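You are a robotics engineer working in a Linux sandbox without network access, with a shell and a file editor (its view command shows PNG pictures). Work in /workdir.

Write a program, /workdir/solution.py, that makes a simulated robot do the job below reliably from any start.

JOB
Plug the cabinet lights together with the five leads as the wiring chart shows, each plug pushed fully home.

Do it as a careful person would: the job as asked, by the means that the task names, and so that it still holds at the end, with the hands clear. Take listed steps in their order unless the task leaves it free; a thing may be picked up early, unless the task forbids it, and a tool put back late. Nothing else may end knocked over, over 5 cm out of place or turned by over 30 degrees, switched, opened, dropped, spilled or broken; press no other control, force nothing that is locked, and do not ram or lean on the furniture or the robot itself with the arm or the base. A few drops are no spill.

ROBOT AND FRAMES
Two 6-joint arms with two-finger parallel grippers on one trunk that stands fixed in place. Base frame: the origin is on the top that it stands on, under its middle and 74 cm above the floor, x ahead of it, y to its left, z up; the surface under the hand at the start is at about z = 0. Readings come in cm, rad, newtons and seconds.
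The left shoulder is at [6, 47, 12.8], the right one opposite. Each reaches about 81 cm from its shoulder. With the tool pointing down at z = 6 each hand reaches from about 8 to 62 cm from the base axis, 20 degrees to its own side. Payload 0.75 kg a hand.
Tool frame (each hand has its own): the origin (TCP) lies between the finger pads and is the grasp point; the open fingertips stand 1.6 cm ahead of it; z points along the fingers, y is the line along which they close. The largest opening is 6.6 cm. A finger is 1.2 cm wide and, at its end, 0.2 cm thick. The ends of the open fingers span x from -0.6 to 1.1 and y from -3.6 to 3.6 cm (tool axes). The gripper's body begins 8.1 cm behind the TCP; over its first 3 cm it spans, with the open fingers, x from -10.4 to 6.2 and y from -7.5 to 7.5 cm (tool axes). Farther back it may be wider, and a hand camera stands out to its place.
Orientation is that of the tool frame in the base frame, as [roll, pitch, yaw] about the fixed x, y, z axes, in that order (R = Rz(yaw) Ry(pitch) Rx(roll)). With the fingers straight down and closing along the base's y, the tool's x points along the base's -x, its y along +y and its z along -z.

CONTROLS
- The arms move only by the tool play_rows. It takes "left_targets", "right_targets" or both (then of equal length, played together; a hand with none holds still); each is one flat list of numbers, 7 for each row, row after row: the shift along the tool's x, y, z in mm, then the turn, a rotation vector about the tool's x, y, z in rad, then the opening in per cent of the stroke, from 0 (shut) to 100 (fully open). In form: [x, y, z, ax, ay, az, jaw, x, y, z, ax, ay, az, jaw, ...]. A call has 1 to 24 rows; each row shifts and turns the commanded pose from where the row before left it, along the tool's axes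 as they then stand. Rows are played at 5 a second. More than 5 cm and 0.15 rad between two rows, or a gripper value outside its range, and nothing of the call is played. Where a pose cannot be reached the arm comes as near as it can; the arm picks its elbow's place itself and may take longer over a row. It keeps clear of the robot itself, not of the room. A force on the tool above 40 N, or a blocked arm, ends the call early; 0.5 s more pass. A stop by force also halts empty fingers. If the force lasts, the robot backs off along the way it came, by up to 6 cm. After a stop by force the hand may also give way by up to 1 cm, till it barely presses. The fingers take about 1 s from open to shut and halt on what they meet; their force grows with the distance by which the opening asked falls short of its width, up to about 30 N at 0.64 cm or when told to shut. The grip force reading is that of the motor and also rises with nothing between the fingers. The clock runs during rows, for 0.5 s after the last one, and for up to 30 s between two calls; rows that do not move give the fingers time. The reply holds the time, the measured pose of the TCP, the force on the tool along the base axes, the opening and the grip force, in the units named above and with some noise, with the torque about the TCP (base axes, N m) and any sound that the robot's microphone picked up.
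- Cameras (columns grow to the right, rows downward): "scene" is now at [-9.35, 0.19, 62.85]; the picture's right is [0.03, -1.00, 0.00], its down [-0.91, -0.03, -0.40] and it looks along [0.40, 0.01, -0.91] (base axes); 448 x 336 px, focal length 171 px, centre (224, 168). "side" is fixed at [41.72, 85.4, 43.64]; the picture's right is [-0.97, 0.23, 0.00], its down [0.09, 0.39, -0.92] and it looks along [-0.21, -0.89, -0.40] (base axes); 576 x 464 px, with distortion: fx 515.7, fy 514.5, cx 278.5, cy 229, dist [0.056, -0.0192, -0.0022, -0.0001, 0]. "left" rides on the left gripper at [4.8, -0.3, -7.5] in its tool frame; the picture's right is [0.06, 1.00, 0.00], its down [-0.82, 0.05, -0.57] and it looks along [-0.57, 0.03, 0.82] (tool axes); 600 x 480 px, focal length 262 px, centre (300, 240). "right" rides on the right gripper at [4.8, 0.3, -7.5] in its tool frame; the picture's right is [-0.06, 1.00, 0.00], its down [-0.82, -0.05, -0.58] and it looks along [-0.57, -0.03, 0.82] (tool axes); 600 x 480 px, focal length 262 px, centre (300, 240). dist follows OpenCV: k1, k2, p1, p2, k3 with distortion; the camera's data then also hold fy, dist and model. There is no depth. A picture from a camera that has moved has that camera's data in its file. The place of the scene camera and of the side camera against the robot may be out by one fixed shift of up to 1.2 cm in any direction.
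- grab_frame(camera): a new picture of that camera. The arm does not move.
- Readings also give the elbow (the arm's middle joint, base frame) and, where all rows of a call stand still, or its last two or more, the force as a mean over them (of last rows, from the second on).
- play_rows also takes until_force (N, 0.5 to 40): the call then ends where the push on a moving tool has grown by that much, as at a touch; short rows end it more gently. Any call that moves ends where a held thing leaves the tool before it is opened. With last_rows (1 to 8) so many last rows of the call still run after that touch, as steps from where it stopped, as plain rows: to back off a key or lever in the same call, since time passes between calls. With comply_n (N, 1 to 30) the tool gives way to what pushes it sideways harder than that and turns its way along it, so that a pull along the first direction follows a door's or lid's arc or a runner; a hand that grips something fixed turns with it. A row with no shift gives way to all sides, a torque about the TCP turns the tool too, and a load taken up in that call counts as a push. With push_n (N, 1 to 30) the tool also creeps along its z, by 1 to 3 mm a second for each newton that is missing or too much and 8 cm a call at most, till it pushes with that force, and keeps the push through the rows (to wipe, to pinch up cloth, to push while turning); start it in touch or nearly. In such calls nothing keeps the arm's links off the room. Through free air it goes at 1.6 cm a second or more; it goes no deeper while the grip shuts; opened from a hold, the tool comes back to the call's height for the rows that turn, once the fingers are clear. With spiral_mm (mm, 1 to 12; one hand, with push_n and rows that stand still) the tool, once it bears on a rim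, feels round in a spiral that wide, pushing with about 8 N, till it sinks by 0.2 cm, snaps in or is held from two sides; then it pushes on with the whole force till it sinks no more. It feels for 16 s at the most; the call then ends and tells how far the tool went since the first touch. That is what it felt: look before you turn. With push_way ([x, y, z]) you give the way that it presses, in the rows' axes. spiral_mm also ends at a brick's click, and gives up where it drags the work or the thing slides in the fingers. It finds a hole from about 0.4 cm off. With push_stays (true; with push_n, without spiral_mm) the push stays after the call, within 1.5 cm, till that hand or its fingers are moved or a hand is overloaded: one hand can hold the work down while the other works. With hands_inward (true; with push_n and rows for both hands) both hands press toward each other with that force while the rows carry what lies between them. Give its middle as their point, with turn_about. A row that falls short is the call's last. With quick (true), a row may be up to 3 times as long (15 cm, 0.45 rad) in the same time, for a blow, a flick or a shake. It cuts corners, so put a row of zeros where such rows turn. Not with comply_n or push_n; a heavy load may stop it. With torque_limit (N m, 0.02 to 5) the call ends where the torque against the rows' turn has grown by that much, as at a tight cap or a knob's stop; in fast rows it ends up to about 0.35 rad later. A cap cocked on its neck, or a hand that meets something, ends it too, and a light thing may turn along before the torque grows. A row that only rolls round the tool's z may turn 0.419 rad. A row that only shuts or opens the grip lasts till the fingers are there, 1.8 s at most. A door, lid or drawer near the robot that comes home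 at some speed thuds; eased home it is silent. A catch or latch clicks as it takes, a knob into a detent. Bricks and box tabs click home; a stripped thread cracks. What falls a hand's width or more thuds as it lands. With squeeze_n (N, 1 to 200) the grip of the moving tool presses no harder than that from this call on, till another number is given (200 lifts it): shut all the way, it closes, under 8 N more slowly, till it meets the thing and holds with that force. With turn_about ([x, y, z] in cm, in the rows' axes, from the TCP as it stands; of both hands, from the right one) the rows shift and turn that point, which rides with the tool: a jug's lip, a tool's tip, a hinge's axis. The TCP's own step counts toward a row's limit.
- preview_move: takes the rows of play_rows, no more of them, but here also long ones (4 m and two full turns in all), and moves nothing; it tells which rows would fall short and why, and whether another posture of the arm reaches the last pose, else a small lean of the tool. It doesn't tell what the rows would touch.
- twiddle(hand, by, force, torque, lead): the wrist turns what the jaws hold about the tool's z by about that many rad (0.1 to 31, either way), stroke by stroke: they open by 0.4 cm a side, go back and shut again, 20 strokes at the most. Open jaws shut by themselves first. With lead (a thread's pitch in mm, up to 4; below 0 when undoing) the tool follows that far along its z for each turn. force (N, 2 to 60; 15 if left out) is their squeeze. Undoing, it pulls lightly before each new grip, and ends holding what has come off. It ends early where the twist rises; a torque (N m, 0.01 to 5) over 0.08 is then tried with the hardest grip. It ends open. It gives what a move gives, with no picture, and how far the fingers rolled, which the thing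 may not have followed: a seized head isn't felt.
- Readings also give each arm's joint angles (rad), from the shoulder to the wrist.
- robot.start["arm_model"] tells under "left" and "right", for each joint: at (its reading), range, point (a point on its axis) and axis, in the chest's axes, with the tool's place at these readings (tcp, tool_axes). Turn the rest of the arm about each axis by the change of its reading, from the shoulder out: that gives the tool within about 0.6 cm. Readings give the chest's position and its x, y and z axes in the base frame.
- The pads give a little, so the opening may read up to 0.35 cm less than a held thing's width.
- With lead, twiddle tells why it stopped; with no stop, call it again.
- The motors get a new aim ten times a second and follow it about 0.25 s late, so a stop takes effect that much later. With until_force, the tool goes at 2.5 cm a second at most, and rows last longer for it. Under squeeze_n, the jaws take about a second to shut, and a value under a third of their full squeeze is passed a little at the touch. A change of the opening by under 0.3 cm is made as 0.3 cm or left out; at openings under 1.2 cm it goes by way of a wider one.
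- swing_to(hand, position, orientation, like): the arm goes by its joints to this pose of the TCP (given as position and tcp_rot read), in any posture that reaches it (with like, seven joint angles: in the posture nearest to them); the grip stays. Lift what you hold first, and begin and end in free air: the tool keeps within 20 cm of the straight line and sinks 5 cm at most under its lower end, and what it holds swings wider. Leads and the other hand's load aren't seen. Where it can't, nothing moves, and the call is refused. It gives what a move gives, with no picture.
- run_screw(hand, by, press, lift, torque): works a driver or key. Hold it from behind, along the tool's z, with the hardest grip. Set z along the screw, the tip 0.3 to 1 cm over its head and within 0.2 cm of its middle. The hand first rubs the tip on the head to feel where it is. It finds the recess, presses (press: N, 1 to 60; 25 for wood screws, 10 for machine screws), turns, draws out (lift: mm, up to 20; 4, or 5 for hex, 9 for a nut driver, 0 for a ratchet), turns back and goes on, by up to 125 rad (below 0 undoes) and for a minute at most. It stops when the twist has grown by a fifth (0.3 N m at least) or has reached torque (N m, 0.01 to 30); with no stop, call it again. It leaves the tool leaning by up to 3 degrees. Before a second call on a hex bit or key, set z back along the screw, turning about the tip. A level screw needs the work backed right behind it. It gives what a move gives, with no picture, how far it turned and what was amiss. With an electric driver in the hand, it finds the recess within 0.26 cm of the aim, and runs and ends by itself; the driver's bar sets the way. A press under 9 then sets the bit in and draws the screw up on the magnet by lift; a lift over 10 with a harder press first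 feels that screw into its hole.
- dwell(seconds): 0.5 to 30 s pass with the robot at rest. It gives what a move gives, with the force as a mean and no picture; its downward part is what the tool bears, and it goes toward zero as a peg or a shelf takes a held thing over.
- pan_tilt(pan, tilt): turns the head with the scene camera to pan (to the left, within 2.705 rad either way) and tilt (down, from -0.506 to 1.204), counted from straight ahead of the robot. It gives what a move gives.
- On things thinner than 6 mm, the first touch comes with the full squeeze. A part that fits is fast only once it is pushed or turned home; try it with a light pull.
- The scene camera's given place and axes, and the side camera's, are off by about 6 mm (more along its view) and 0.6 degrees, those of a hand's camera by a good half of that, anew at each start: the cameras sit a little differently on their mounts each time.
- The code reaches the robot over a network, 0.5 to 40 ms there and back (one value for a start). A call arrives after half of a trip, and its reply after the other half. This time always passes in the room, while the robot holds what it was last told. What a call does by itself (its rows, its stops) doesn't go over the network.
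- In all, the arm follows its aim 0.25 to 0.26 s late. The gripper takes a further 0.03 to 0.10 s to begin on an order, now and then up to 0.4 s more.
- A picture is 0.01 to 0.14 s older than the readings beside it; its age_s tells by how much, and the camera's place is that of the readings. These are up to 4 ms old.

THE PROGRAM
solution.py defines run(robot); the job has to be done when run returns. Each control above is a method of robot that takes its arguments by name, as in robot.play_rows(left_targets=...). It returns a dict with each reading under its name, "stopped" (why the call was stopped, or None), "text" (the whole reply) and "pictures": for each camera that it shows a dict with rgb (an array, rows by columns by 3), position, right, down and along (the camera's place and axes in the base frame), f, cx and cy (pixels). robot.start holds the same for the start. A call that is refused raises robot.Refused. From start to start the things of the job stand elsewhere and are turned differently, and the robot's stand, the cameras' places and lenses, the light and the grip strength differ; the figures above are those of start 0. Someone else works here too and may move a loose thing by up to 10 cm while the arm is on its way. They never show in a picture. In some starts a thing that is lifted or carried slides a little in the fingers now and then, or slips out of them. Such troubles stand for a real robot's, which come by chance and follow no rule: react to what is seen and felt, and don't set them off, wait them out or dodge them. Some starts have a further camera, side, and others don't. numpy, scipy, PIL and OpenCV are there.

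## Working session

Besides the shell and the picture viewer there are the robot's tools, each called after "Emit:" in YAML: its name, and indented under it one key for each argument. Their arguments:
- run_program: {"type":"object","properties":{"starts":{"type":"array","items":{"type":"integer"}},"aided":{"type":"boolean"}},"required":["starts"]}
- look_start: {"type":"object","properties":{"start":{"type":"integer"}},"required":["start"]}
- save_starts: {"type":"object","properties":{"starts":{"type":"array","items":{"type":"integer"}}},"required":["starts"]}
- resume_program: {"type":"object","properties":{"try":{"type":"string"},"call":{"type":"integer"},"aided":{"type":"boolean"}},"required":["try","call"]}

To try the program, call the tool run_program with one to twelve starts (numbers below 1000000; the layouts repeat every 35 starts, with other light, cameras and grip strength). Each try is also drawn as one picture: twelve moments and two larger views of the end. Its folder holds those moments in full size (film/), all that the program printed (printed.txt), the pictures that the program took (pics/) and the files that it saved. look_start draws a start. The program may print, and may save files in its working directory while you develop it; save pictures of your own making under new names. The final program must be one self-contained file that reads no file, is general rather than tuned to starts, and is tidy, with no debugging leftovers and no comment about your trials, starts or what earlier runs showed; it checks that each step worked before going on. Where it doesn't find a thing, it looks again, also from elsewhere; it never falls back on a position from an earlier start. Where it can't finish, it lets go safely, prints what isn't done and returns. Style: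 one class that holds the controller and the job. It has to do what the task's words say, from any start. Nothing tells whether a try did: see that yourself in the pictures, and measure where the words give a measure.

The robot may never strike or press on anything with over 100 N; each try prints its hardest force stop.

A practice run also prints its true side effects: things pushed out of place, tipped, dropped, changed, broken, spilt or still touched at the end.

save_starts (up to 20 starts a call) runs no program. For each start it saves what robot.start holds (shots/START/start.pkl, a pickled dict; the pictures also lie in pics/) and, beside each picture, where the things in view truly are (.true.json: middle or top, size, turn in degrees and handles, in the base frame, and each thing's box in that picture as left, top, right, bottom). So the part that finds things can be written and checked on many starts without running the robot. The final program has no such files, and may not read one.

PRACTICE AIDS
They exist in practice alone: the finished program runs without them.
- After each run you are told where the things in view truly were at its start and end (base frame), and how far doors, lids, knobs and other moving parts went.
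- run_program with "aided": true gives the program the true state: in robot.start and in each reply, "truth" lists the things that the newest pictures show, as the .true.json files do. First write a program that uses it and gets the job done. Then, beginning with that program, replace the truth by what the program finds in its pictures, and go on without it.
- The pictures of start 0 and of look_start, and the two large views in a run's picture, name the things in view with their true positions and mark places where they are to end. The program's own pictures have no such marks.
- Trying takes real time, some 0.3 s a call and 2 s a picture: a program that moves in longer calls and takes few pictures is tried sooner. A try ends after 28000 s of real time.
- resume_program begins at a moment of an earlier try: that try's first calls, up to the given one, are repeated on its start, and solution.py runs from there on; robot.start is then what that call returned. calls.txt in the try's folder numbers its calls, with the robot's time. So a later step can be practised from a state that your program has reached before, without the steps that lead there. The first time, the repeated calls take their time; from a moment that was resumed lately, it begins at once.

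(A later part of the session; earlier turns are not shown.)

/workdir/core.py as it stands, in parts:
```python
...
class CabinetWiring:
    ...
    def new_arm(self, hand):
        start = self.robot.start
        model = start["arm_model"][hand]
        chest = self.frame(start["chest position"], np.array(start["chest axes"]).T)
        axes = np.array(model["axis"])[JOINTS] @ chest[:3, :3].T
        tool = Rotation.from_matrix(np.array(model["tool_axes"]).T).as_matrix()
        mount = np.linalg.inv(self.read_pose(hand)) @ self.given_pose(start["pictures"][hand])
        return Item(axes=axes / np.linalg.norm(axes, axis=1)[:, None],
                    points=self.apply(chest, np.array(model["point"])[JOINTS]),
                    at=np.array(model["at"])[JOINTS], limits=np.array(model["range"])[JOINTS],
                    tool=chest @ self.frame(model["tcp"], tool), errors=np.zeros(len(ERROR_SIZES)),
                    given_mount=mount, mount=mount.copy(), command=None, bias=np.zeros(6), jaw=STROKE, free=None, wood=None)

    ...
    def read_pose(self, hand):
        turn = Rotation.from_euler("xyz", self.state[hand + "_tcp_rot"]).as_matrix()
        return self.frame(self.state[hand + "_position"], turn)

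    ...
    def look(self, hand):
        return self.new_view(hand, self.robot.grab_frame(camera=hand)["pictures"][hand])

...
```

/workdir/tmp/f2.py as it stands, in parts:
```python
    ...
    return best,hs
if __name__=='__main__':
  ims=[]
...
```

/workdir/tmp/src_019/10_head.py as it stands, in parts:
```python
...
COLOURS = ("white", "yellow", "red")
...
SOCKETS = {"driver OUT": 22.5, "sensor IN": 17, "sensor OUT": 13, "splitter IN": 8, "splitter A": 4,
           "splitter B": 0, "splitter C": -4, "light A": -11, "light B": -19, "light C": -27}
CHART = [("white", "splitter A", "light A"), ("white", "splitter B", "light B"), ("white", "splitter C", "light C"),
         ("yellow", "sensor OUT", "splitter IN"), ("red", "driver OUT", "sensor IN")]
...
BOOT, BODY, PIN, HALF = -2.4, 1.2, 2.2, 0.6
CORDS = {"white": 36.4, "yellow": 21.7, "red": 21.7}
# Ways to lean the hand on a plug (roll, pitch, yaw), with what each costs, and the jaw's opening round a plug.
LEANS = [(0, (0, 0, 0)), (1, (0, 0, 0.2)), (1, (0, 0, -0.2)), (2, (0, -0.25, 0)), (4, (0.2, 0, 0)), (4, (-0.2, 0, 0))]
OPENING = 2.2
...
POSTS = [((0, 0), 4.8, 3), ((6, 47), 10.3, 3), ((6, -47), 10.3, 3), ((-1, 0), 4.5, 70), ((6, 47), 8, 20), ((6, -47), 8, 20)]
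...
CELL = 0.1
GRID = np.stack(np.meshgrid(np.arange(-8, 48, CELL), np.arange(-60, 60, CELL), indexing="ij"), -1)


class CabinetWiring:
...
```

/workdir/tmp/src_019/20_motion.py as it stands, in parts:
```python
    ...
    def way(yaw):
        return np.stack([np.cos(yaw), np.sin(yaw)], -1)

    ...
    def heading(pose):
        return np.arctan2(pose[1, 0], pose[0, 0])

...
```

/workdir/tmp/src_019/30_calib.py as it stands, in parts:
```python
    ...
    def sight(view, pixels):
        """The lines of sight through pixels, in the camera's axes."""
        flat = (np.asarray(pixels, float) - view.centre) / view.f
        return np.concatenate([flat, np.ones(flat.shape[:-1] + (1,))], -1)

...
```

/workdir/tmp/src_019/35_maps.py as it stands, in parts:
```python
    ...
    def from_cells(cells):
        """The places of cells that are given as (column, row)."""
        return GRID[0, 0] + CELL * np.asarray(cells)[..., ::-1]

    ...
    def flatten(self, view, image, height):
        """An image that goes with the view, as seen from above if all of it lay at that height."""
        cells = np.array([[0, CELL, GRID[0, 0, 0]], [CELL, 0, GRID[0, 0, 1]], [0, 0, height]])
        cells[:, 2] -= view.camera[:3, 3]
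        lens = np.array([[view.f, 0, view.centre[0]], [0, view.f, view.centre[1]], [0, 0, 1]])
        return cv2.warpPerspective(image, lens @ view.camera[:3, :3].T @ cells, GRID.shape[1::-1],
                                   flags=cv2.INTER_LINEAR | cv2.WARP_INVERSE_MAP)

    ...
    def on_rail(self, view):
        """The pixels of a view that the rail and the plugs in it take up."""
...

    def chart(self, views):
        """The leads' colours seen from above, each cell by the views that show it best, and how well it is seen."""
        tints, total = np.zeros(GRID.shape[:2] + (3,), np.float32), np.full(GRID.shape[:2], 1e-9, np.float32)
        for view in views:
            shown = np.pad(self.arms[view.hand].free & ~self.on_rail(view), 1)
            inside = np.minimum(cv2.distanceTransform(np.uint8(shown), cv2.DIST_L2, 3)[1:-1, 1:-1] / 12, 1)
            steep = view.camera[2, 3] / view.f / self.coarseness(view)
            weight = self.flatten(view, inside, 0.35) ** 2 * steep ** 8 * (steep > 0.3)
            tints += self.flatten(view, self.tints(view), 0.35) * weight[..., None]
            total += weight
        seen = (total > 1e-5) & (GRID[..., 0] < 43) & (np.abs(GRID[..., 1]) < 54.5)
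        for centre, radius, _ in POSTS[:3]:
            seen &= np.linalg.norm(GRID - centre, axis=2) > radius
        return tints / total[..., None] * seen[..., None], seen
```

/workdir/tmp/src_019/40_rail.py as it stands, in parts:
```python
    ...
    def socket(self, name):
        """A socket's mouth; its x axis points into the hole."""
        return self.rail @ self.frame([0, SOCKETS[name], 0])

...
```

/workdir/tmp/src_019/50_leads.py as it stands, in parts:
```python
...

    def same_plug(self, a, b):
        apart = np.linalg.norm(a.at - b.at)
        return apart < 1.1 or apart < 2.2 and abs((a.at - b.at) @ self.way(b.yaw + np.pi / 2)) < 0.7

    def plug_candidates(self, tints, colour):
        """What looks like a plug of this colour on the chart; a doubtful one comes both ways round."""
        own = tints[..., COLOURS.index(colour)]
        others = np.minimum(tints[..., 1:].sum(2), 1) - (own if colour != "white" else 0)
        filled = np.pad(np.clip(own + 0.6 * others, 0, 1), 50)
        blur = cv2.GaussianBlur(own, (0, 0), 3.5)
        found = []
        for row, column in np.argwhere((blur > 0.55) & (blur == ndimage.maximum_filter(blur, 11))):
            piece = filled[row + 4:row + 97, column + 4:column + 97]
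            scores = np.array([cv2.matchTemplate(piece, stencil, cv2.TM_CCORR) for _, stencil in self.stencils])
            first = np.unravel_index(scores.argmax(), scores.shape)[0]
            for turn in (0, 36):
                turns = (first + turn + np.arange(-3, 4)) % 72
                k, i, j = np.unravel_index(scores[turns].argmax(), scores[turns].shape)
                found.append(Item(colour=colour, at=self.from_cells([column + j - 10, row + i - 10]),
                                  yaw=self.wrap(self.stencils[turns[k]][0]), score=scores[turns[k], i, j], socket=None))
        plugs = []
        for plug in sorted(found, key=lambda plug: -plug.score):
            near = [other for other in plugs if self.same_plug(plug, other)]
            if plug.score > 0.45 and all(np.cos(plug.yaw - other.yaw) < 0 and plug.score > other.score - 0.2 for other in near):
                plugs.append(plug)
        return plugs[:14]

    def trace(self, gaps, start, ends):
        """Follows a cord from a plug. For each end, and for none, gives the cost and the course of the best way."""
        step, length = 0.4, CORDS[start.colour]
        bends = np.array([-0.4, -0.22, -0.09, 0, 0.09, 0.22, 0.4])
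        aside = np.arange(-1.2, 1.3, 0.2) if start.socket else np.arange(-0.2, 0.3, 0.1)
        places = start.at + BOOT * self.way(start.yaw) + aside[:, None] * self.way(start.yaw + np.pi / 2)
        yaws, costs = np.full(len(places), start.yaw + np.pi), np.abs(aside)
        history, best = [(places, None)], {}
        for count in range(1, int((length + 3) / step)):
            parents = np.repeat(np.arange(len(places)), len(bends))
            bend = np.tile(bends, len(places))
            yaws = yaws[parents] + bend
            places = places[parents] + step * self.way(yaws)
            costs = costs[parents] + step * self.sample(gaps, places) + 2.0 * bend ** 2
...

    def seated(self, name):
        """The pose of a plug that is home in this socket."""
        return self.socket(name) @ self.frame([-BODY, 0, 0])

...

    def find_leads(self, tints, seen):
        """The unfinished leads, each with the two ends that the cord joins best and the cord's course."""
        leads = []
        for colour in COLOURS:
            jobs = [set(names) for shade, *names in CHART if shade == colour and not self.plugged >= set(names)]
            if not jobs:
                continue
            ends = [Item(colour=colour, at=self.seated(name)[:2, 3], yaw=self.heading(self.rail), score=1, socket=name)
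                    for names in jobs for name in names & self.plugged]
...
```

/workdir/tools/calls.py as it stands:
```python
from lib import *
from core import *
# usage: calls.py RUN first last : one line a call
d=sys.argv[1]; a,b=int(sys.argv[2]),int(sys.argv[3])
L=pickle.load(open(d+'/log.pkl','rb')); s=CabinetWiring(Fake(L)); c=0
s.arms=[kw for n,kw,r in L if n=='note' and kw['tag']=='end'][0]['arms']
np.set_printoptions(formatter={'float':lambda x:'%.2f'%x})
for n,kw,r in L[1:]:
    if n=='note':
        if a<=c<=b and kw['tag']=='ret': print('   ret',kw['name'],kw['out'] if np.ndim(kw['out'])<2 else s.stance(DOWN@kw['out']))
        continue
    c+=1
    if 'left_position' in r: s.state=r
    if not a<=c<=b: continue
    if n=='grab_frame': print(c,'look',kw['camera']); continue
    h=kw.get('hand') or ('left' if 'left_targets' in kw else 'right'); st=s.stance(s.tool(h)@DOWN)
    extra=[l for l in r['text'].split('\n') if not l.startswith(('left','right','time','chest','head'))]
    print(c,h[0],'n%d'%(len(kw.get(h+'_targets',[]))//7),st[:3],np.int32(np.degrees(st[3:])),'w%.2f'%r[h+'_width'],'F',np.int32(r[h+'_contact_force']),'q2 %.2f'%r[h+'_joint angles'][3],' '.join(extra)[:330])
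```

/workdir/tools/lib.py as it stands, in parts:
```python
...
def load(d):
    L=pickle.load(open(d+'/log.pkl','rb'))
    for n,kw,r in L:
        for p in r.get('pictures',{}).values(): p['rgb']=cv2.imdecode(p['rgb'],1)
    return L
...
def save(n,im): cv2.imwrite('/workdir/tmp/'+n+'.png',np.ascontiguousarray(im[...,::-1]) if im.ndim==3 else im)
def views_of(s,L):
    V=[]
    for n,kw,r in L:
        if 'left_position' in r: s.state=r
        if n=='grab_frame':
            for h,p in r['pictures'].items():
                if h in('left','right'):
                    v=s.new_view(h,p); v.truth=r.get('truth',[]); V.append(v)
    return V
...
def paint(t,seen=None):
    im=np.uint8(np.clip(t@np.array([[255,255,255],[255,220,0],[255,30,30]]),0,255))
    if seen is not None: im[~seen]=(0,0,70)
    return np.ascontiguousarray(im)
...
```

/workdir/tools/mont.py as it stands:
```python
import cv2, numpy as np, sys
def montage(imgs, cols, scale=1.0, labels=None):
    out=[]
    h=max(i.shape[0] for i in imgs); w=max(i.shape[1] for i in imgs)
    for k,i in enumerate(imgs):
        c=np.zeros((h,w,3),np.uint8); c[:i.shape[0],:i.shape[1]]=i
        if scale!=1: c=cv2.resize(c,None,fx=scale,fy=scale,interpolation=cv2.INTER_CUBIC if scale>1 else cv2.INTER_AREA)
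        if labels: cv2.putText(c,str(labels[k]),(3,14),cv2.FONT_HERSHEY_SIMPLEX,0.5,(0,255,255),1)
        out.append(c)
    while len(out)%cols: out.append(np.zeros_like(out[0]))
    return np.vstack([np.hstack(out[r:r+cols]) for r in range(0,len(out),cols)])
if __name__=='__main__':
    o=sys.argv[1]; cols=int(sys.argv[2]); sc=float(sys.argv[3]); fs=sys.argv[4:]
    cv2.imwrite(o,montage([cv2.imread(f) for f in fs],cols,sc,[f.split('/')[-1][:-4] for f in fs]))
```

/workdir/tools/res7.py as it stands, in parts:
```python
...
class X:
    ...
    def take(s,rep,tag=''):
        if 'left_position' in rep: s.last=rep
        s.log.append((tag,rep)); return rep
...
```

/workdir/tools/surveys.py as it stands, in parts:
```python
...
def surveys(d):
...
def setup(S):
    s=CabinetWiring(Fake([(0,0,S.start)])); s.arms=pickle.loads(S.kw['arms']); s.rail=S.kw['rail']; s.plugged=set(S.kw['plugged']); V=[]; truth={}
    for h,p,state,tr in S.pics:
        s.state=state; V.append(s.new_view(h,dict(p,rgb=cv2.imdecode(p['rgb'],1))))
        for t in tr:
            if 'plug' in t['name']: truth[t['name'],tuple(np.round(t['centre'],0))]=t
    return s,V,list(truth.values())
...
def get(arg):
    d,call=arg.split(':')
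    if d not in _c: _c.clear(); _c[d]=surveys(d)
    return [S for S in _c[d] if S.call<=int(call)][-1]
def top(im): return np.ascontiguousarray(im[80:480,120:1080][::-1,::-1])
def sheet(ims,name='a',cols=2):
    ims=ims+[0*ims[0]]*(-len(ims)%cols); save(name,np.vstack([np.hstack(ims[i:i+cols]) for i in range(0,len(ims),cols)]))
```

```bash
cd /workdir && python3 - <<'EOF'
import re
p='src/35_maps.py'; s=open(p).read()
i=s.index('    def chart(self, views):')
s=s[:i]+'''    def carve(self, views, levels=LEVELS):
        """How far the views agree on each lead's colour, from 0 to 1, by colour, level, row and column."""
        images, floor, unseen = [], 0.1, 1e-5
        for view in views:
            shown = np.pad(self.arms[view.hand].free & ~self.on_rail(view), 1)
            inside = np.minimum(cv2.distanceTransform(np.uint8(shown), cv2.DIST_L2, 3)[1:-1, 1:-1] / 6, 1)
            rays = self.sight(view, np.indices(view.rgb.shape[1::-1]).T) @ view.camera[:3, :3].T
            weight = np.float32(inside * np.maximum(-rays[..., 2] / np.linalg.norm(rays, axis=2) - 0.45, 0)) ** 2
            # Where another lead shows, this one may lie beneath it.
            tints = np.minimum(self.tints(view) @ np.float32(0.6 * np.eye(3) + 0.4), 1)
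            images.append(np.dstack([np.log(floor + (1 - floor) * tints), np.ones_like(weight)]) * weight[..., None])
        x, y = np.moveaxis((GRID - self.rail[:2, 3]) @ self.rail[:2, :2], -1, 0)
        free = (GRID[..., 0] < 43) & (np.abs(GRID[..., 1]) < 54.5) & ((x < 0) | (np.abs(y) > 31))
        for centre, radius, _ in POSTS[:3]:
            free &= np.linalg.norm(GRID - centre, axis=2) > radius
        space = np.empty((3, len(levels), *free.shape), np.float16)
        for k, height in enumerate(levels):
            total = np.moveaxis(sum(self.flatten(view, image, height) for view, image in zip(views, images)), -1, 0)
            space[:, k] = (np.exp((total[:3] - 0.7 * unseen) / (total[3] + unseen)) - floor) / (1 - floor) * free
        return space

    @staticmethod
    def probe(space, points):
        """The values of one colour's space at points."""
        cells = np.rint((points - [*GRID[0, 0], LEVELS[0]]) / [CELL, CELL, LEVELS[1] - LEVELS[0]]).astype(int)
        return np.float32(space.take(np.ravel_multi_index(cells.T[[2, 0, 1]], space.shape, mode="clip")))
'''
open(p,'w').write(s)
p='src/10_head.py'; s=open(p).read()
s=s.replace('''indexing="ij"), -1)
''','''indexing="ij"), -1)
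LEVELS = np.arange(0.25, 7.5, 0.3)
''')
open(p,'w').write(s)

p='src/50_leads.py'; s=open(p).read()
i=s.index('    def same_plug'); j=s.index('    def seated'); k=s.index('    def find_leads')
s=s[:i]+'''    def same_plug(self, a, b):
        apart = np.linalg.norm(a.at - b.at)
        return apart < 1.1 or apart < 2.2 and abs((a.at - b.at) @ self.way(b.yaw + np.pi / 2)) < 0.7

    def plug_shapes(self, layer):
        """The score, place and heading of what looks like a plug in a layer seen from above, both ways round."""
        blur, padded = cv2.GaussianBlur(layer, (0, 0), 3.5), np.pad(layer, 50)
        for row, column in np.argwhere((blur > 0.55) & (blur == ndimage.maximum_filter(blur, 11))):
            piece = padded[row + 4:row + 97, column + 4:column + 97]
            scores = np.array([cv2.matchTemplate(piece, stencil, cv2.TM_CCORR) for _, stencil in self.stencils])
            first = np.unravel_index(scores.argmax(), scores.shape)[0]
            for turn in (0, 36):
                turns = (first + turn + np.arange(-3, 4)) % 72
                k, i, j = np.unravel_index(scores[turns].argmax(), scores[turns].shape)
                yield scores[turns[k], i, j], self.from_cells([column + j - 10, row + i - 10]), self.stencils[turns[k]][0]

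    def plug_candidates(self, space, colour):
        """What looks like a plug in a colour's space; a doubtful one comes both ways round."""
        found, plugs = [], []
        for first in range(0, 12, 3):
            height = LEVELS[first + 1]
            for score, at, yaw in self.plug_shapes(np.float32(space[first:first + 4]).max(0)):
                found.append(Item(colour=colour, at=at, height=height, yaw=yaw, score=score - 0.06 * (height - HALF), socket=None))
        for plug in sorted(found, key=lambda plug: -plug.score):
            near = [other for other in plugs if self.same_plug(plug, other)]
            if plug.score > 0.4 and all(np.cos(plug.yaw - other.yaw) < 0 and plug.score > other.score - 0.2 for other in near):
                plugs.append(plug)
        return plugs[:12]

    def boot(self, plug):
        """Where the cord leaves a plug."""
        return np.r_[plug.at + BOOT * self.way(plug.yaw), plug.height]

    def trace(self, space, start, ends):
        """Follows a cord from a plug. For each end, and for none, gives the cost and the course of the best way."""
        length, bends = CORDS[start.colour], np.array(list(product((-0.4, -0.2, -0.08, 0, 0.08, 0.2, 0.4), (-0.2, 0, 0.2))))
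        aside = np.array(list(product((-0.2, 0, 0.2), (-0.3, 0, 0.3) if start.socket else (-0.3, 0, 0.4, 0.8, 1.3))))
        places = self.boot(start) + np.c_[aside[:, :1] * self.way(start.yaw + np.pi / 2), aside[:, 1]]
        angles, costs = np.tile([start.yaw + np.pi, 0], (len(places), 1)), np.abs(aside).sum(1)
        history, best = [(places, None)], {}
        for count in range(1, int((length + 3) / STEP)):
            parents, bend = np.repeat(np.arange(len(places)), len(bends)), np.tile(bends, (len(places), 1))
            slopes = np.clip(angles[parents, 1] + bend[:, 1], -1.2, 1.2)
            yaws = angles[parents, 0] + bend[:, 0] / np.cos(slopes)
            places = places[parents] + STEP * np.c_[self.way(yaws) * np.cos(slopes)[:, None], np.sin(slopes)]
            slopes[places[:, 2] < LEVELS[0]] = 0
            places[:, 2] = np.maximum(places[:, 2], LEVELS[0])
            costs = costs[parents] + STEP * (1 - self.probe(space, places) + 0.01 * places[:, 2]) + 2 * np.sum(bend ** 2, axis=1)
            order = np.argsort(costs)[:4000]
            cells = np.rint(np.c_[places[order] / [0.25, 0.25, 0.4], yaws[order] / 0.2, slopes[order] / 0.3]) @ [1e9, 1e6, 1e4, 20, 1]
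            keep = order[np.sort(np.unique(cells, return_index=True)[1])[:700]]
            places, angles, costs = places[keep], np.c_[yaws[keep], slopes[keep]], costs[keep]
            history.append((places, parents[keep]))
            short = length - count * STEP
            totals = {None: costs} if 0 <= short - 1 < STEP else {}
            for k, end in enumerate(ends if short < 4 else []):
                off = (places - self.boot(end)) / [0.4, 0.4, 0.8]
                totals[k] = costs + np.sum(off ** 2, axis=1) + 3 * (1 - np.cos(angles[:, 0] - end.yaw)) + short ** 2 + 0.15 * short
            for key, total in totals.items():
                if total.min() < best.get(key, [np.inf])[0]:
                    best[key] = (total.min(), count, total.argmin())
        courses = {}
        for key, (cost, count, index) in best.items():
            course = []
            for places, parents in history[count:0:-1]:
                course.append(places[index])
                index = parents[index]
            courses[key] = (cost, np.array(course[::-1]))
        return courses

'''+s[j:k]+'''    def pairings(self, space, ends):
        """The ways to make a lead of one or two of these ends: their costs, the ends' numbers and the cord's course."""
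        traces = [self.trace(space, end, ends) for end in ends]
        for i, (end, trace) in enumerate(zip(ends, traces)):
            yield trace[None][0] + 25 + 30 * max(0.8 - end.score, 0), (i,), trace[None][1]
            for j, other in list(enumerate(ends))[i + 1:]:
                ways = [trace[j], (traces[j][i][0], traces[j][i][1][::-1])]
                if np.linalg.norm(self.boot(end) - self.boot(other)) < CORDS[end.colour] + 1:
                    ways.append((trace[None][0] + 18, trace[None][1]))
                cost, course = min(ways, key=lambda way: way[0])
                cost += 30 * (max(0.8 - end.score, 0) + max(0.8 - other.score, 0))
                yield cost, (i, j), course

    def find_leads(self, space, colour):
        """The leads of a colour, each with the two ends that the cord joins best and the cord's course."""
        jobs = [names for shade, *names in CHART if shade == colour]
        ends = [Item(colour=colour, at=self.seated(name)[:2, 3], height=self.rail[2, 3], yaw=self.heading(self.rail), score=1, socket=name)
                for names in jobs for name in names if name in self.plugged]
        fixed = len(ends)
        ends += self.plug_candidates(space, colour) if fixed < 2 * len(jobs) else []
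        choices = sorted(self.pairings(space, ends), key=lambda choice: choice[0] - 1000 * (choice[1][-1] < fixed and len(choice[1]) < 2))[:30]
        options = []
        for count in range(len(jobs) + 1):
            for chosen in combinations(choices, count):
                used = [i for choice in chosen for i in choice[1]]
                if set(used) >= set(range(fixed)) and not any(self.same_plug(ends[i], ends[j]) for i, j in combinations(used, 2)):
                    options.append((sum(choice[0] for choice in chosen) + 45 * (len(jobs) - count), chosen))
        options.sort(key=lambda option: option[0])
        leads = []
        for cost, used, course in options[0][1] if options else []:
            step = course[-1] - course[-4]
            hidden = Item(colour=colour, at=course[-1, :2], height=course[-1, 2], yaw=np.arctan2(step[1], step[0]), score=0, socket=None)
            rival = next((total for total, chosen in options if not any(len(pair) == len(used) and all(any(self.same_plug(ends[a], ends[b]) for b in pair) for a in used) for _, pair, _ in chosen)), np.inf)
            leads.append(Item(colour=colour, ends=[*(ends[i] for i in used), hidden][:2], course=course, doubt=cost, margin=rival - options[0][0]))
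        return leads
'''
open(p,'w').write(s)
p='src/10_head.py'; s=open(p).read()
s=s.replace('''"red": 21.7}
''','''"red": 21.7}
STEP = 0.4
''')
open(p,'w').write(s)
EOF
python3 tools/build.py; cat > tools/see.py <<'EOF'
# usage: see.py RUN:call ... : perception on a logged survey, drawn; with truth
from surveys import *
def truth_of(S):
    tr=S.pics[-1][3]; P=[t for t in tr if 'plug' in t['name']]
    return [(P[i]['name'].split()[0],np.array([P[i]['centre'],P[i+1]['centre']])) for i in range(0,len(P)-1,2)]
def perceive(S):
    s,V,T=setup(S); t0=time.time(); sp=s.carve(V); t1=time.time()
    s.leads=[l for k,c in enumerate(COLOURS) for l in s.find_leads(sp[k],c)]
    return s,sp,(t1-t0,time.time()-t1)
def draw(s,sp,S,label):
    im=paint(np.clip((np.moveaxis(np.float32(sp[:,:2].max(1)),0,-1)-0.4*np.float32(sp[:,:2].max((0,1)))[...,None])/0.6,0,1))//2+paint(np.clip(np.moveaxis(np.float32(sp.max(1)),0,-1)-.4,0,1))//2
    px=lambda p:tuple(np.int32((np.asarray(p)[:2]-GRID[0,0])/CELL)[::-1].tolist())
    for n in SOCKETS: cv2.circle(im,px(s.socket(n)[:2,3]),5,(0,255,0) if n in s.plugged else (90,90,255),-1)
    for k,l in enumerate(s.leads):
        col=[(0,200,255),(255,0,255),(0,255,100),(255,255,255),(255,255,255)][k]
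        for p in l.course[::2]: cv2.circle(im,px(p),1+int(p[2]>1.5),col,-1)
        for e in l.ends: cv2.arrowedLine(im,px(e.at),px(e.at+3*s.way(e.yaw)),(0,255,0) if e.score else (255,0,0),1)
    im=top(im); cv2.putText(im,label+' '+' '.join('%s%.0f/%.0f'%(l.colour[0],l.doubt,min(l.margin,99)) for l in s.leads),(2,14),0,.5,(0,255,255)); return im
if __name__=='__main__':
    ims=[]
    for arg in sys.argv[1:]:
        S=get(arg); s,sp,t=perceive(S); ims.append(draw(s,sp,S,arg)); print(arg,'%.1f %.1f'%t,' '.join('%.2f@%.1f'%(e.score,e.height) for l in s.leads for e in l.ends if not e.socket))
    sheet(ims)
EOF
./py tools/see.py 019_start1:136 019_start1:390 019_start1:579 019_start4:757 019_start4:958 019_start8:1068 019_start9:728 019_start2:559
```

```text
019_start1:136 4.9 7.2 0.92@0.6 0.93@0.6 0.92@0.6 0.95@0.6 0.92@0.6 0.88@0.6 0.76@0.6 0.91@0.6 0.82@0.6
019_start1:390 4.5 8.4 0.92@0.6 0.94@0.6 0.89@0.6 0.94@0.6 0.73@1.5 0.89@0.6 0.77@0.6 0.91@0.6 0.83@0.6
019_start1:579 4.2 7.4 0.93@0.6 0.82@0.6 0.91@0.6 0.89@0.6 0.81@0.6 0.91@0.6 0.82@0.6
019_start4:757 4.7 8.7 0.76@0.6 0.85@1.5 0.86@0.6 0.97@0.6 0.91@0.6
019_start4:958 4.9 7.1 0.45@0.6 0.72@0.6 0.72@3.3
019_start8:1068 6.4 2.6 0.78@1.5
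019_start9:728 5.5 6.9 0.78@0.6 0.92@0.6 0.90@0.6
019_start2:559 5.1 6.5 0.93@0.6 0.92@0.6 0.82@0.6 0.95@0.6 0.92@0.6
```

View /workdir/tmp/a.png

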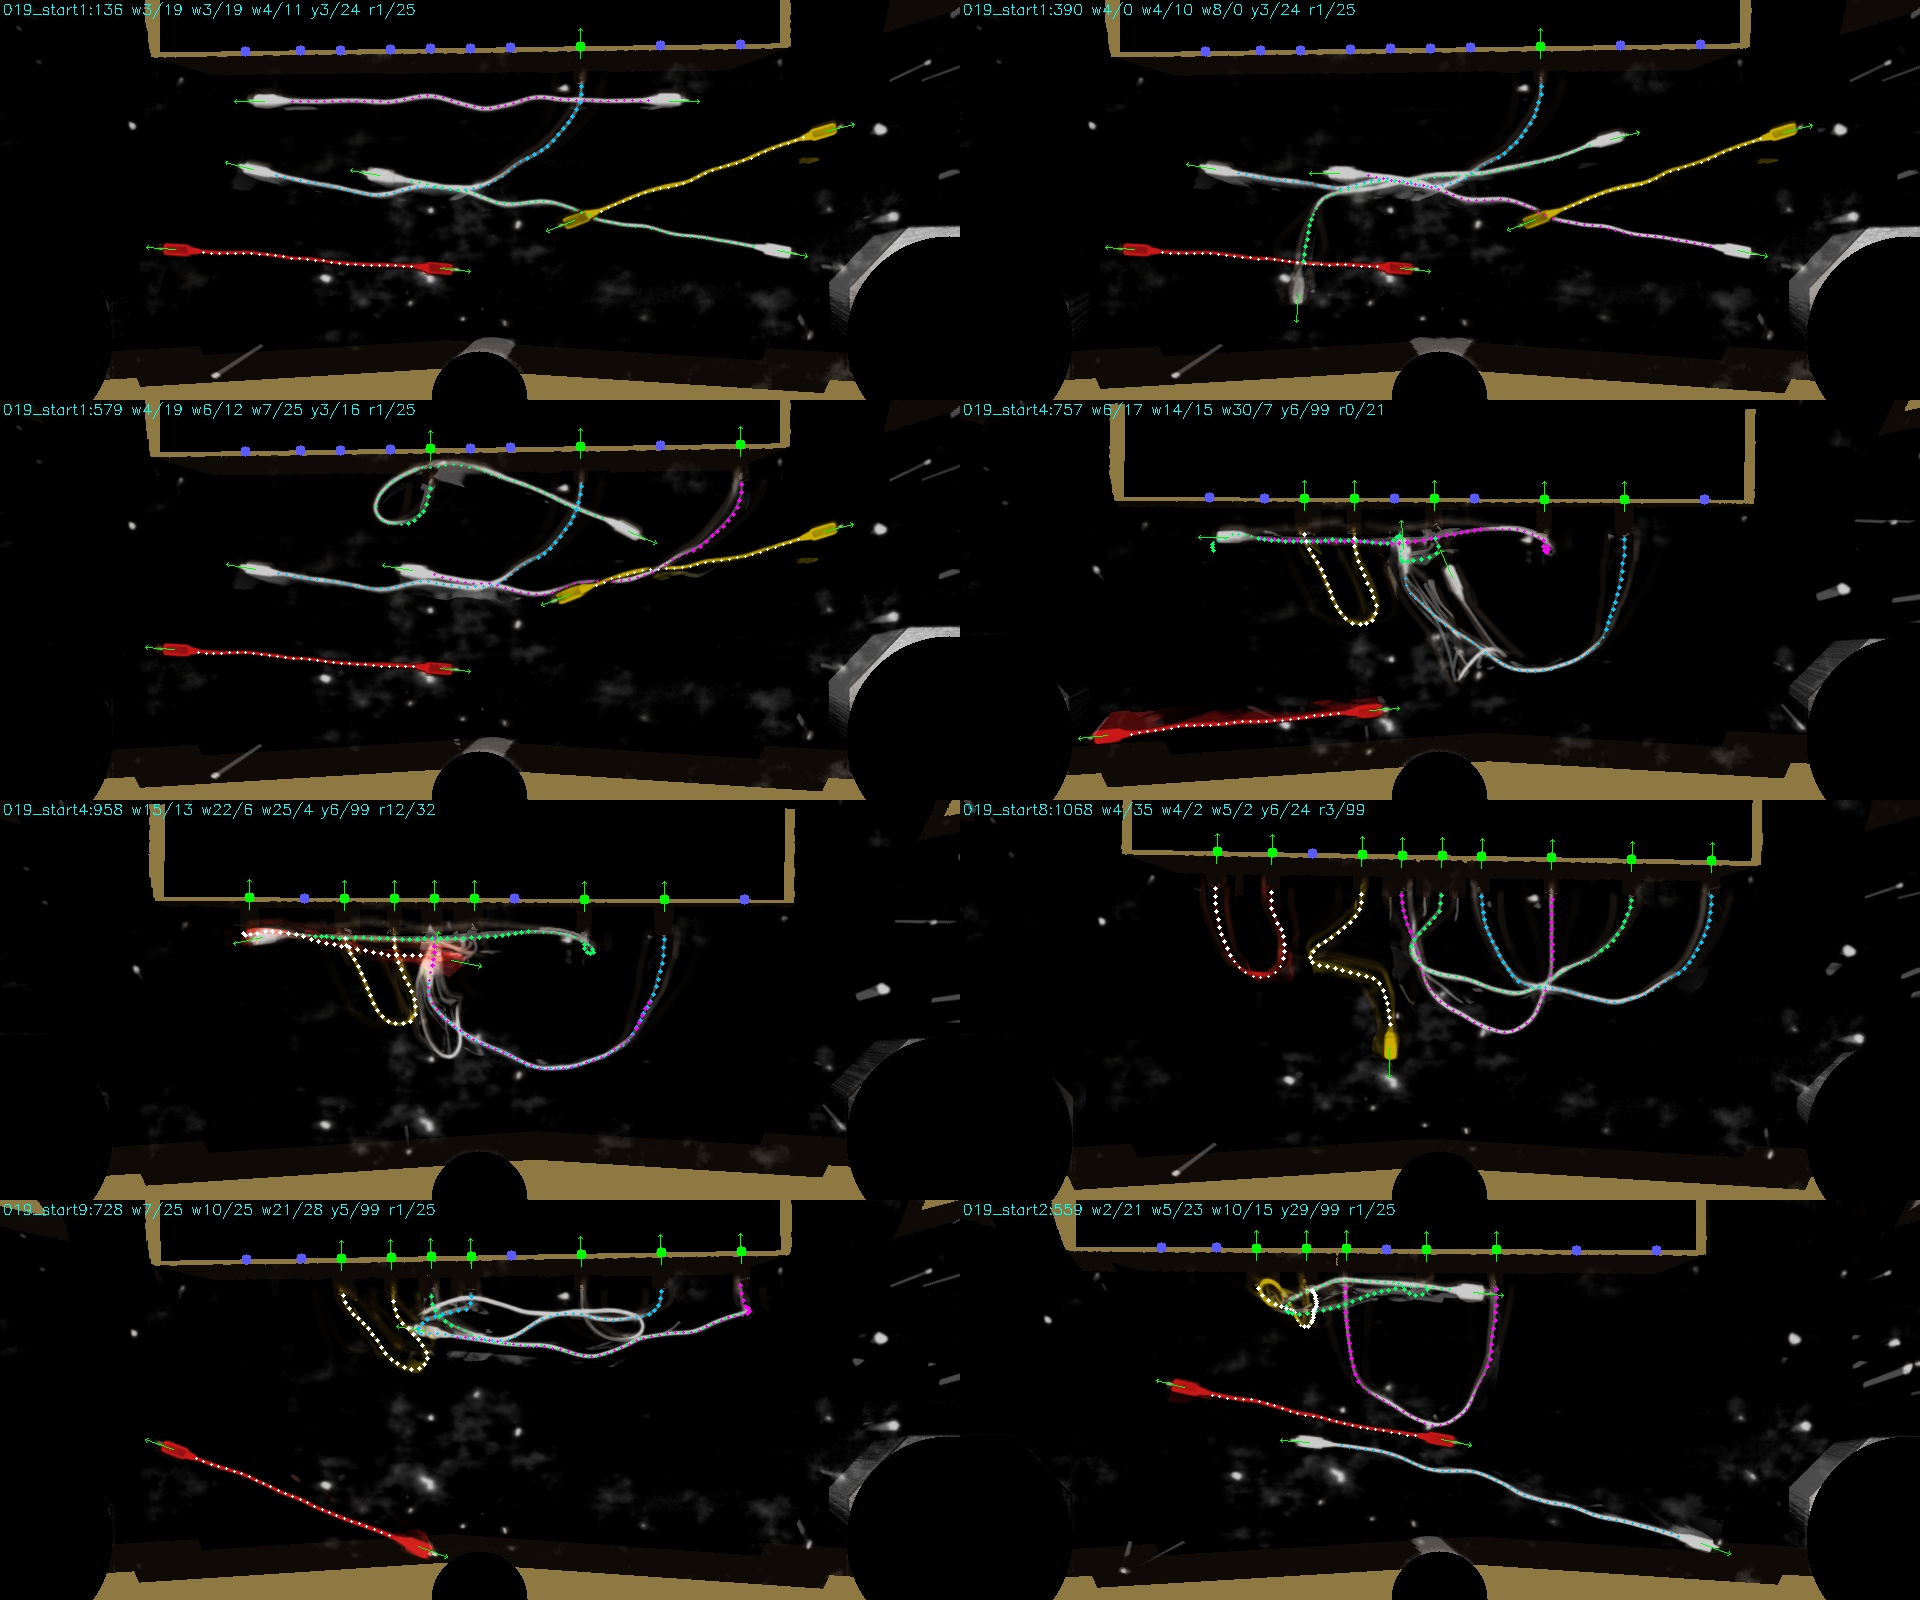

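```bash
cd /workdir && cat > tools/score.py <<'EOF'
# usage: score.py RUN... : perception against the truth on every survey
from see import *
cv2.setNumThreads(1)
def gauge(s,SS):
    S=SS[0]; P=np.concatenate([p for _,p in truth_of(S)]); E=np.array([e.at for l in S.kw['leads'] for e in l.ends])
    d=[(E[np.linalg.norm(E-p[:2],axis=1).argmin()]-p[:2]) for p in P]; A=np.c_[np.ones(len(P)),P[:,:2]]
    ok=np.linalg.norm(d,axis=1)<2; return np.linalg.lstsq(A[ok],np.array(d)[ok],rcond=None)[0]
if __name__=='__main__':
  for d in sys.argv[1:]:
    SS=surveys(d); last=None; G=None; n=0
    for S in SS:
        T=truth_of(S); flat=np.concatenate([p for _,p in T])
        if last is not None and np.abs(flat-last).max()<0.3: continue
        last=flat; s,sp,t=perceive(S); n+=1
        if G is None: G=gauge(s,SS)
        msg=''
        for c,P in T:
            Q=P[:,:2]+np.c_[np.ones(2),P[:,:2]]@G
            ls=[l for l in s.leads if l.colour==c]
            m=[l for l in ls if all(any(np.linalg.norm(e.at-q)<1.3 and e.score for e in l.ends) for q in Q)]
            if not m:
                found=[any(np.linalg.norm(e.at-q)<1.3 and e.score for l in ls for e in l.ends) for q in Q]
                msg+=' BAD %s %s found%s'%(c,P.round(0).astype(int).tolist(),np.int32(found))
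            elif c=='white' and m[0].margin<6 and bool(m[0].ends[0].socket)!=bool(m[0].ends[1].socket): msg+=' lowmargin'
        if msg: print(d,S.call,' '.join('%s%d:%.0f/%.0f'%(l.colour[0],sum(bool(e.socket) for e in l.ends),l.doubt,min(l.margin,99)) for l in s.leads),msg,flush=True)
    print(d,'surveys',n,flush=True)
EOF
(./py tools/score.py 019_start{0,1,2,3,4,5} > tmp/sc1.txt 2>&1 &) ; (./py tools/score.py 019_start{6,7,8,9,10,11} > tmp/sc2.txt 2>&1 &) ; sleep 5; ./py tools/calls.py runs/019_start5 213 243 | cut -c1-260
```

```text
213 r n8 [26.56 8.06 4.67] [11  0  0] w1.08 F [-3 -7  0] q2 0.93 
214 look right
215 r n1 [27.13 8.03 4.65] [11  0  0] w1.08 F [-3 -9  0] q2 0.92 
216 r n1 [27.68 8.02 4.60] [11  0  0] w1.08 F [-4 -9  0] q2 0.90 
217 r n1 [27.77 8.06 4.55] [11  0  0] w1.08 F [-2 -8  0] q2 0.89 
218 r n1 [28.15 7.98 4.51] [11  0  0] w1.08 F [ -4 -10   0] q2 0.88 
219 r n1 [28.21 8.03 4.52] [11  0  0] w1.08 F [ -6 -12   0] q2 0.87 
220 r n1 [28.27 8.06 4.52] [11  0  0] w1.08 F [-7 -5  0] q2 0.86 
221 r n1 [28.34 8.02 4.53] [11  0  0] w1.08 F [-10  -8   0] q2 0.86 
222 r n1 [28.42 8.02 4.51] [11  0  0] w1.08 F [-7  0  1] q2 0.86 
223 r n1 [28.49 8.01 4.53] [11  0  0] w1.08 F [-11  -2   0] q2 0.86 
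224 r n1 [28.54 8.00 4.53] [11  0  0] w1.08 F [-16  -5   0] q2 0.86 
225 r n1 [28.57 7.99 4.53] [11  0  0] w1.08 F [-17  -2   0] q2 0.86 
226 r n2 [28.67 8.01 4.52] [11  0  0] w1.08 F [ 0 -3 -3] q2 0.86 stops so far: 1 stopped in row 2 (right hand): the arm was blocked; the commanded pose is now the measured one
227 r n2 [28.67 8.02 4.52] [11  0  0] w1.08 F [ 6 12 -3] q2 0.86 stops so far: 1
   ret press False
228 look right
229 r n4 [28.64 7.99 4.53] [12 -1  0] w1.08 F [11 21 -8] q2 0.90 stops so far: 1
230 r n2 [28.63 7.99 4.55] [12 -1  0] w1.08 F [  0   1 -10] q2 0.91 stops so far: 1
231 r n4 [28.71 7.80 4.86] [11 -1  3] w1.08 F [3 5 3] q2 0.89 stops so far: 2 stopped in row 4 (right hand): the arm was blocked; the commanded pose is now the measured one
232 r n2 [28.70 7.80 4.87] [11 -1  3] w1.08 F [  0   1 -10] q2 0.89 stops so far: 2
233 r n3 [28.76 7.93 5.06] [12  0 -2] w1.08 F [1 4 2] q2 0.90 stops so far: 3 stopped in row 3 (right hand): the arm was blocked; the commanded pose is now the measured one
234 r n2 [28.76 7.92 5.07] [12  0 -2] w1.08 F [ 3  6 -7] q2 0.90 stops so far: 3
235 r n4 [28.77 7.91 5.09] [11 -1  0] w1.08 F [3 6 2] q2 0.88 stops so far: 4 stopped in row 4 (right hand): the arm was blocked; the commanded pose is now the measured one
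236 r n2 [28.77 7.91 5.09] [11 -1  0] w1.08 F [ 3  7 -7] q2 0.89 stops so far: 4
   ret wiggle False
237 r n2 [28.78 8.11 5.72] [13 -1  0] w2.20 F [ 3  8 -1] q2 0.89 stops so far: 4
238 r n5 [28.68 7.88 9.60] [15 -2  0] w2.20 F [ 3  4 -2] q2 0.89 stops so far: 4
239 r n3 [28.71 8.09 9.14] [13  0  0] w2.20 F [ -4 -11  -1] q2 0.82 stops so far: 4
240 r n2 [28.73 8.11 9.10] [13  0  0] w2.20 F [ -5 -10  -2] q2 0.81 stops so far: 4
241 r n5 [28.60 7.65 12.51] [14  0  0] w2.20 F [ 0  3 -2] q2 0.80 stops so far: 4
   ret clasp False
   ret push_home False
   ret plug_in False
242 r n2 [28.62 7.64 12.58] [14  0  0] w2.20 F [ 1  3 -1] q2 0.80 stops so far: 4
243 r n5 [28.49 6.94 15.93] [16 -1  0] w2.20 F [ 0  0 -4] q2 0.79 stops so far: 4
   ret connect False
```

```bash
cd /workdir && ./py tools/calls.py runs/019_start3 416 429 | cut -c1-220; ./py tools/calls.py runs/019_start1 205 213 | cut -c1-220;  ./py tools/calls.py runs/019_start6 480 484 | cut -c1-220; ./py tools/calls.py runs/019_start2 1228 1236 | cut -c1-260
```

```text
416 l n1 [24.73 21.32 2.01] [ 0  0 76] w2.29 F [ 3  2 16] q2 2.19 
417 l n2 [25.16 21.29 2.02] [-1  0 76] w1.10 F [ 8  1 13] q2 2.19 
   ret clasp True
   ret take_plug [-0.12 0.00 -1.36 0.00 -0.01 0.00]
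418 look left
419 l n3 [25.19 21.14 4.57] [ 0  0 76] w1.21 F [ 0  0 -2] q2 2.15 
420 l n3 [25.32 19.54 7.06] [ 0  0 77] w1.23 F [-1  3  0] q2 2.06 
421 l n3 [25.86 18.68 8.34] [ 0  0 77] w1.21 F [ 0  6 -1] q2 2.00 
422 l n2 [27.35 16.65 7.93] [ 0  0 64] w1.21 F [ 0  8 -1] q2 1.89 
423 l n2 [29.10 15.23 7.62] [ 1 -1 50] w1.23 F [ 0 19 -4] q2 1.78 
424 l n7 [25.14 20.97 7.84] [-1  1 76] w1.21 F [ 2 -4  0] q2 2.11 
425 l n7 [25.30 21.13 2.43] [-1  0 76] w1.21 F [1 0 2] q2 2.18 
426 l n2 [25.24 21.17 2.23] [-1  0 76] w2.20 F [0 0 1] q2 2.18 
427 l n5 [25.20 21.06 4.87] [-1  0 76] w2.20 F [ 0  0 -3] q2 2.15 
428 l n5 [25.23 20.97 9.67] [-1  0 76] w2.20 F [ 0 -1 -2] q2 2.07 
   ret carry False
   ret connect False
429 l n3 [25.22 20.97 12.15] [-1  0 76] w2.20 F [ 0  0 -3] q2 2.02 
205 look right
206 r n4 [25.97 -40.04 26.16] [0 0 0] w6.55 F [ 0  2 -1] q2 1.91 
207 l n24 [18.89 17.62 12.68] [   0    0 -132] w6.60 F [-3  4 -1] q2 2.00 
208 l n10 [10.53 11.81 9.63] [   0    0 -160] w6.60 F [ 1 -4  0] q2 1.94 
209 l n4 [6.63 16.87 7.53] [   0    0 -160] w6.60 F [ 0 -6 -1] q2 2.19 
210 look left
211 l n4 [10.58 11.98 8.12] [   0    0 -159] w6.60 F [-2  5 -1] q2 1.97 
212 look left
   ret inspect [11.18 11.81 1.44 0.10 0.52 -2.78]
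   ret take_plug None
   ret connect False
213 l n4 [10.52 12.09 11.80] [   0    0 -160] w6.60 F [ 1  0 -4] q2 1.91 
480 look right
   ret take_plug None
   ret connect False
481 r n0 [32.14 -30.95 19.88] [0 0 0] w6.60 F [0 0 0] q2 1.85 
482 r n6 [31.72 -10.89 19.91] [0 0 0] w6.60 F [-4 -5 -3] q2 1.25 
483 look right
484 r n4 [21.94 -11.05 19.77] [0 0 0] w6.60 F [3 7 1] q2 1.51 
1228 l n1 [16.70 11.16 3.77] [   0    0 -113] w2.18 F [0 0 2] q2 1.94 stops so far: 2, the hardest at 40 N
1229 l n1 [16.66 11.18 3.10] [   0    0 -113] w2.18 F [0 0 2] q2 1.95 stops so far: 2, the hardest at 40 N
1230 l n1 [16.68 11.10 2.79] [   0    0 -113] w2.22 F [ 0  2 14] q2 1.95 stops so far: 2, the hardest at 40 N
1231 l n1 [16.71 11.09 2.80] [   0    0 -113] w2.26 F [ 0  6 26] q2 1.95 stops so far: 2, the hardest at 40 N
1232 l n1 [16.66 11.10 2.81] [   0    0 -113] w2.18 F [-1  1  0] q2 1.96 stops so far: 3, the hardest at 46 N stopped in row 1 (left hand): the force on the tool passed its limit at 46 N (the readings are from after the stop); the commanded pose is now the mea
1233 l n2 [16.65 11.12 2.81] [   0    0 -113] w2.18 F [0 0 0] q2 1.96 stops so far: 3, the hardest at 46 N
1234 l n5 [16.65 10.83 5.82] [   0   -1 -113] w2.18 F [ 0  0 -3] q2 1.92 stops so far: 3, the hardest at 46 N
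1235 l n4 [16.64 10.68 10.02] [   1   -2 -113] w2.18 F [ 0  0 -3] q2 1.86 stops so far: 3, the hardest at 46 N
   ret clasp False
   ret take_plug None
   ret connect False
1236 l n3 [16.64 10.58 12.44] [   1   -2 -113] w2.18 F [ 0  0 -3] q2 1.82 stops so far: 3, the hardest at 46 N
```

```bash
cd /workdir && cat > tools/ins.py <<'EOF'
# usage: ins.py RUN:call ... : the hand pictures between that call and the next plan, cropped
from lib import *
from core import *
rows=[]
for arg in sys.argv[1:]:
    d,call=arg.split(':'); call=int(call); L=pickle.load(open('runs/'+d+'/log.pkl','rb')); c=0; ims=[]; st=None
    for n,kw,r in L[1:]:
        if n!='note': c+=1
        if 'left_position' in r: st=r
        if c>call and n=='note' and kw['tag']=='plan': break
        if c>=call and n=='grab_frame' and st[kw['camera']+'_position'][2]<15:
            im=cv2.imdecode(r['pictures'][kw['camera']]['rgb'],1)[130:400,180:420]; im=np.uint8(255*(im/255)**.7).copy(); cv2.putText(im,'%s %d'%(d[-2:],c),(2,12),0,.45,(0,255,255)); ims.append(im)
    ims=ims[2:10]; rows.append(np.hstack(ims+[0*ims[0]]*(8-len(ims))))
save('a',np.vstack(rows))
EOF
./py tools/ins.py 019_start8:554 019_start8:678 019_start2:773 019_start2:951 019_start6:601 019_start2:1218; cat tmp/sc1.txt tmp/sc2.txt
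```

```text
019_start0 273 w0:2/15 w1:12/9 w2:21/9 y0:8/22 r0:1/25  BAD white [[34, 4, 3], [34, -10, 3]] found[1 1] BAD white [[34, 0, 3], [29, -25, 1]] found[1 1]
019_start0 342 w0:2/15 w2:21/0 w2:21/0 y0:5/23 r0:1/25  BAD white [[34, 4, 3], [34, -10, 3]] found[1 1] BAD white [[34, 0, 3], [34, -18, 3]] found[1 1]
019_start0 585 w2:6/23 w2:6/6 w2:15/6 y0:6/22 r0:1/14  BAD white [[34, 4, 3], [34, -10, 3]] found[1 1] BAD white [[34, 0, 3], [34, -18, 3]] found[1 1]
019_start0 722 w2:6/24 w2:8/8 w2:14/8 y0:4/23 r2:4/99  BAD white [[34, 4, 3], [34, -10, 3]] found[1 1] BAD white [[34, 0, 3], [34, -18, 3]] found[1 1]
```

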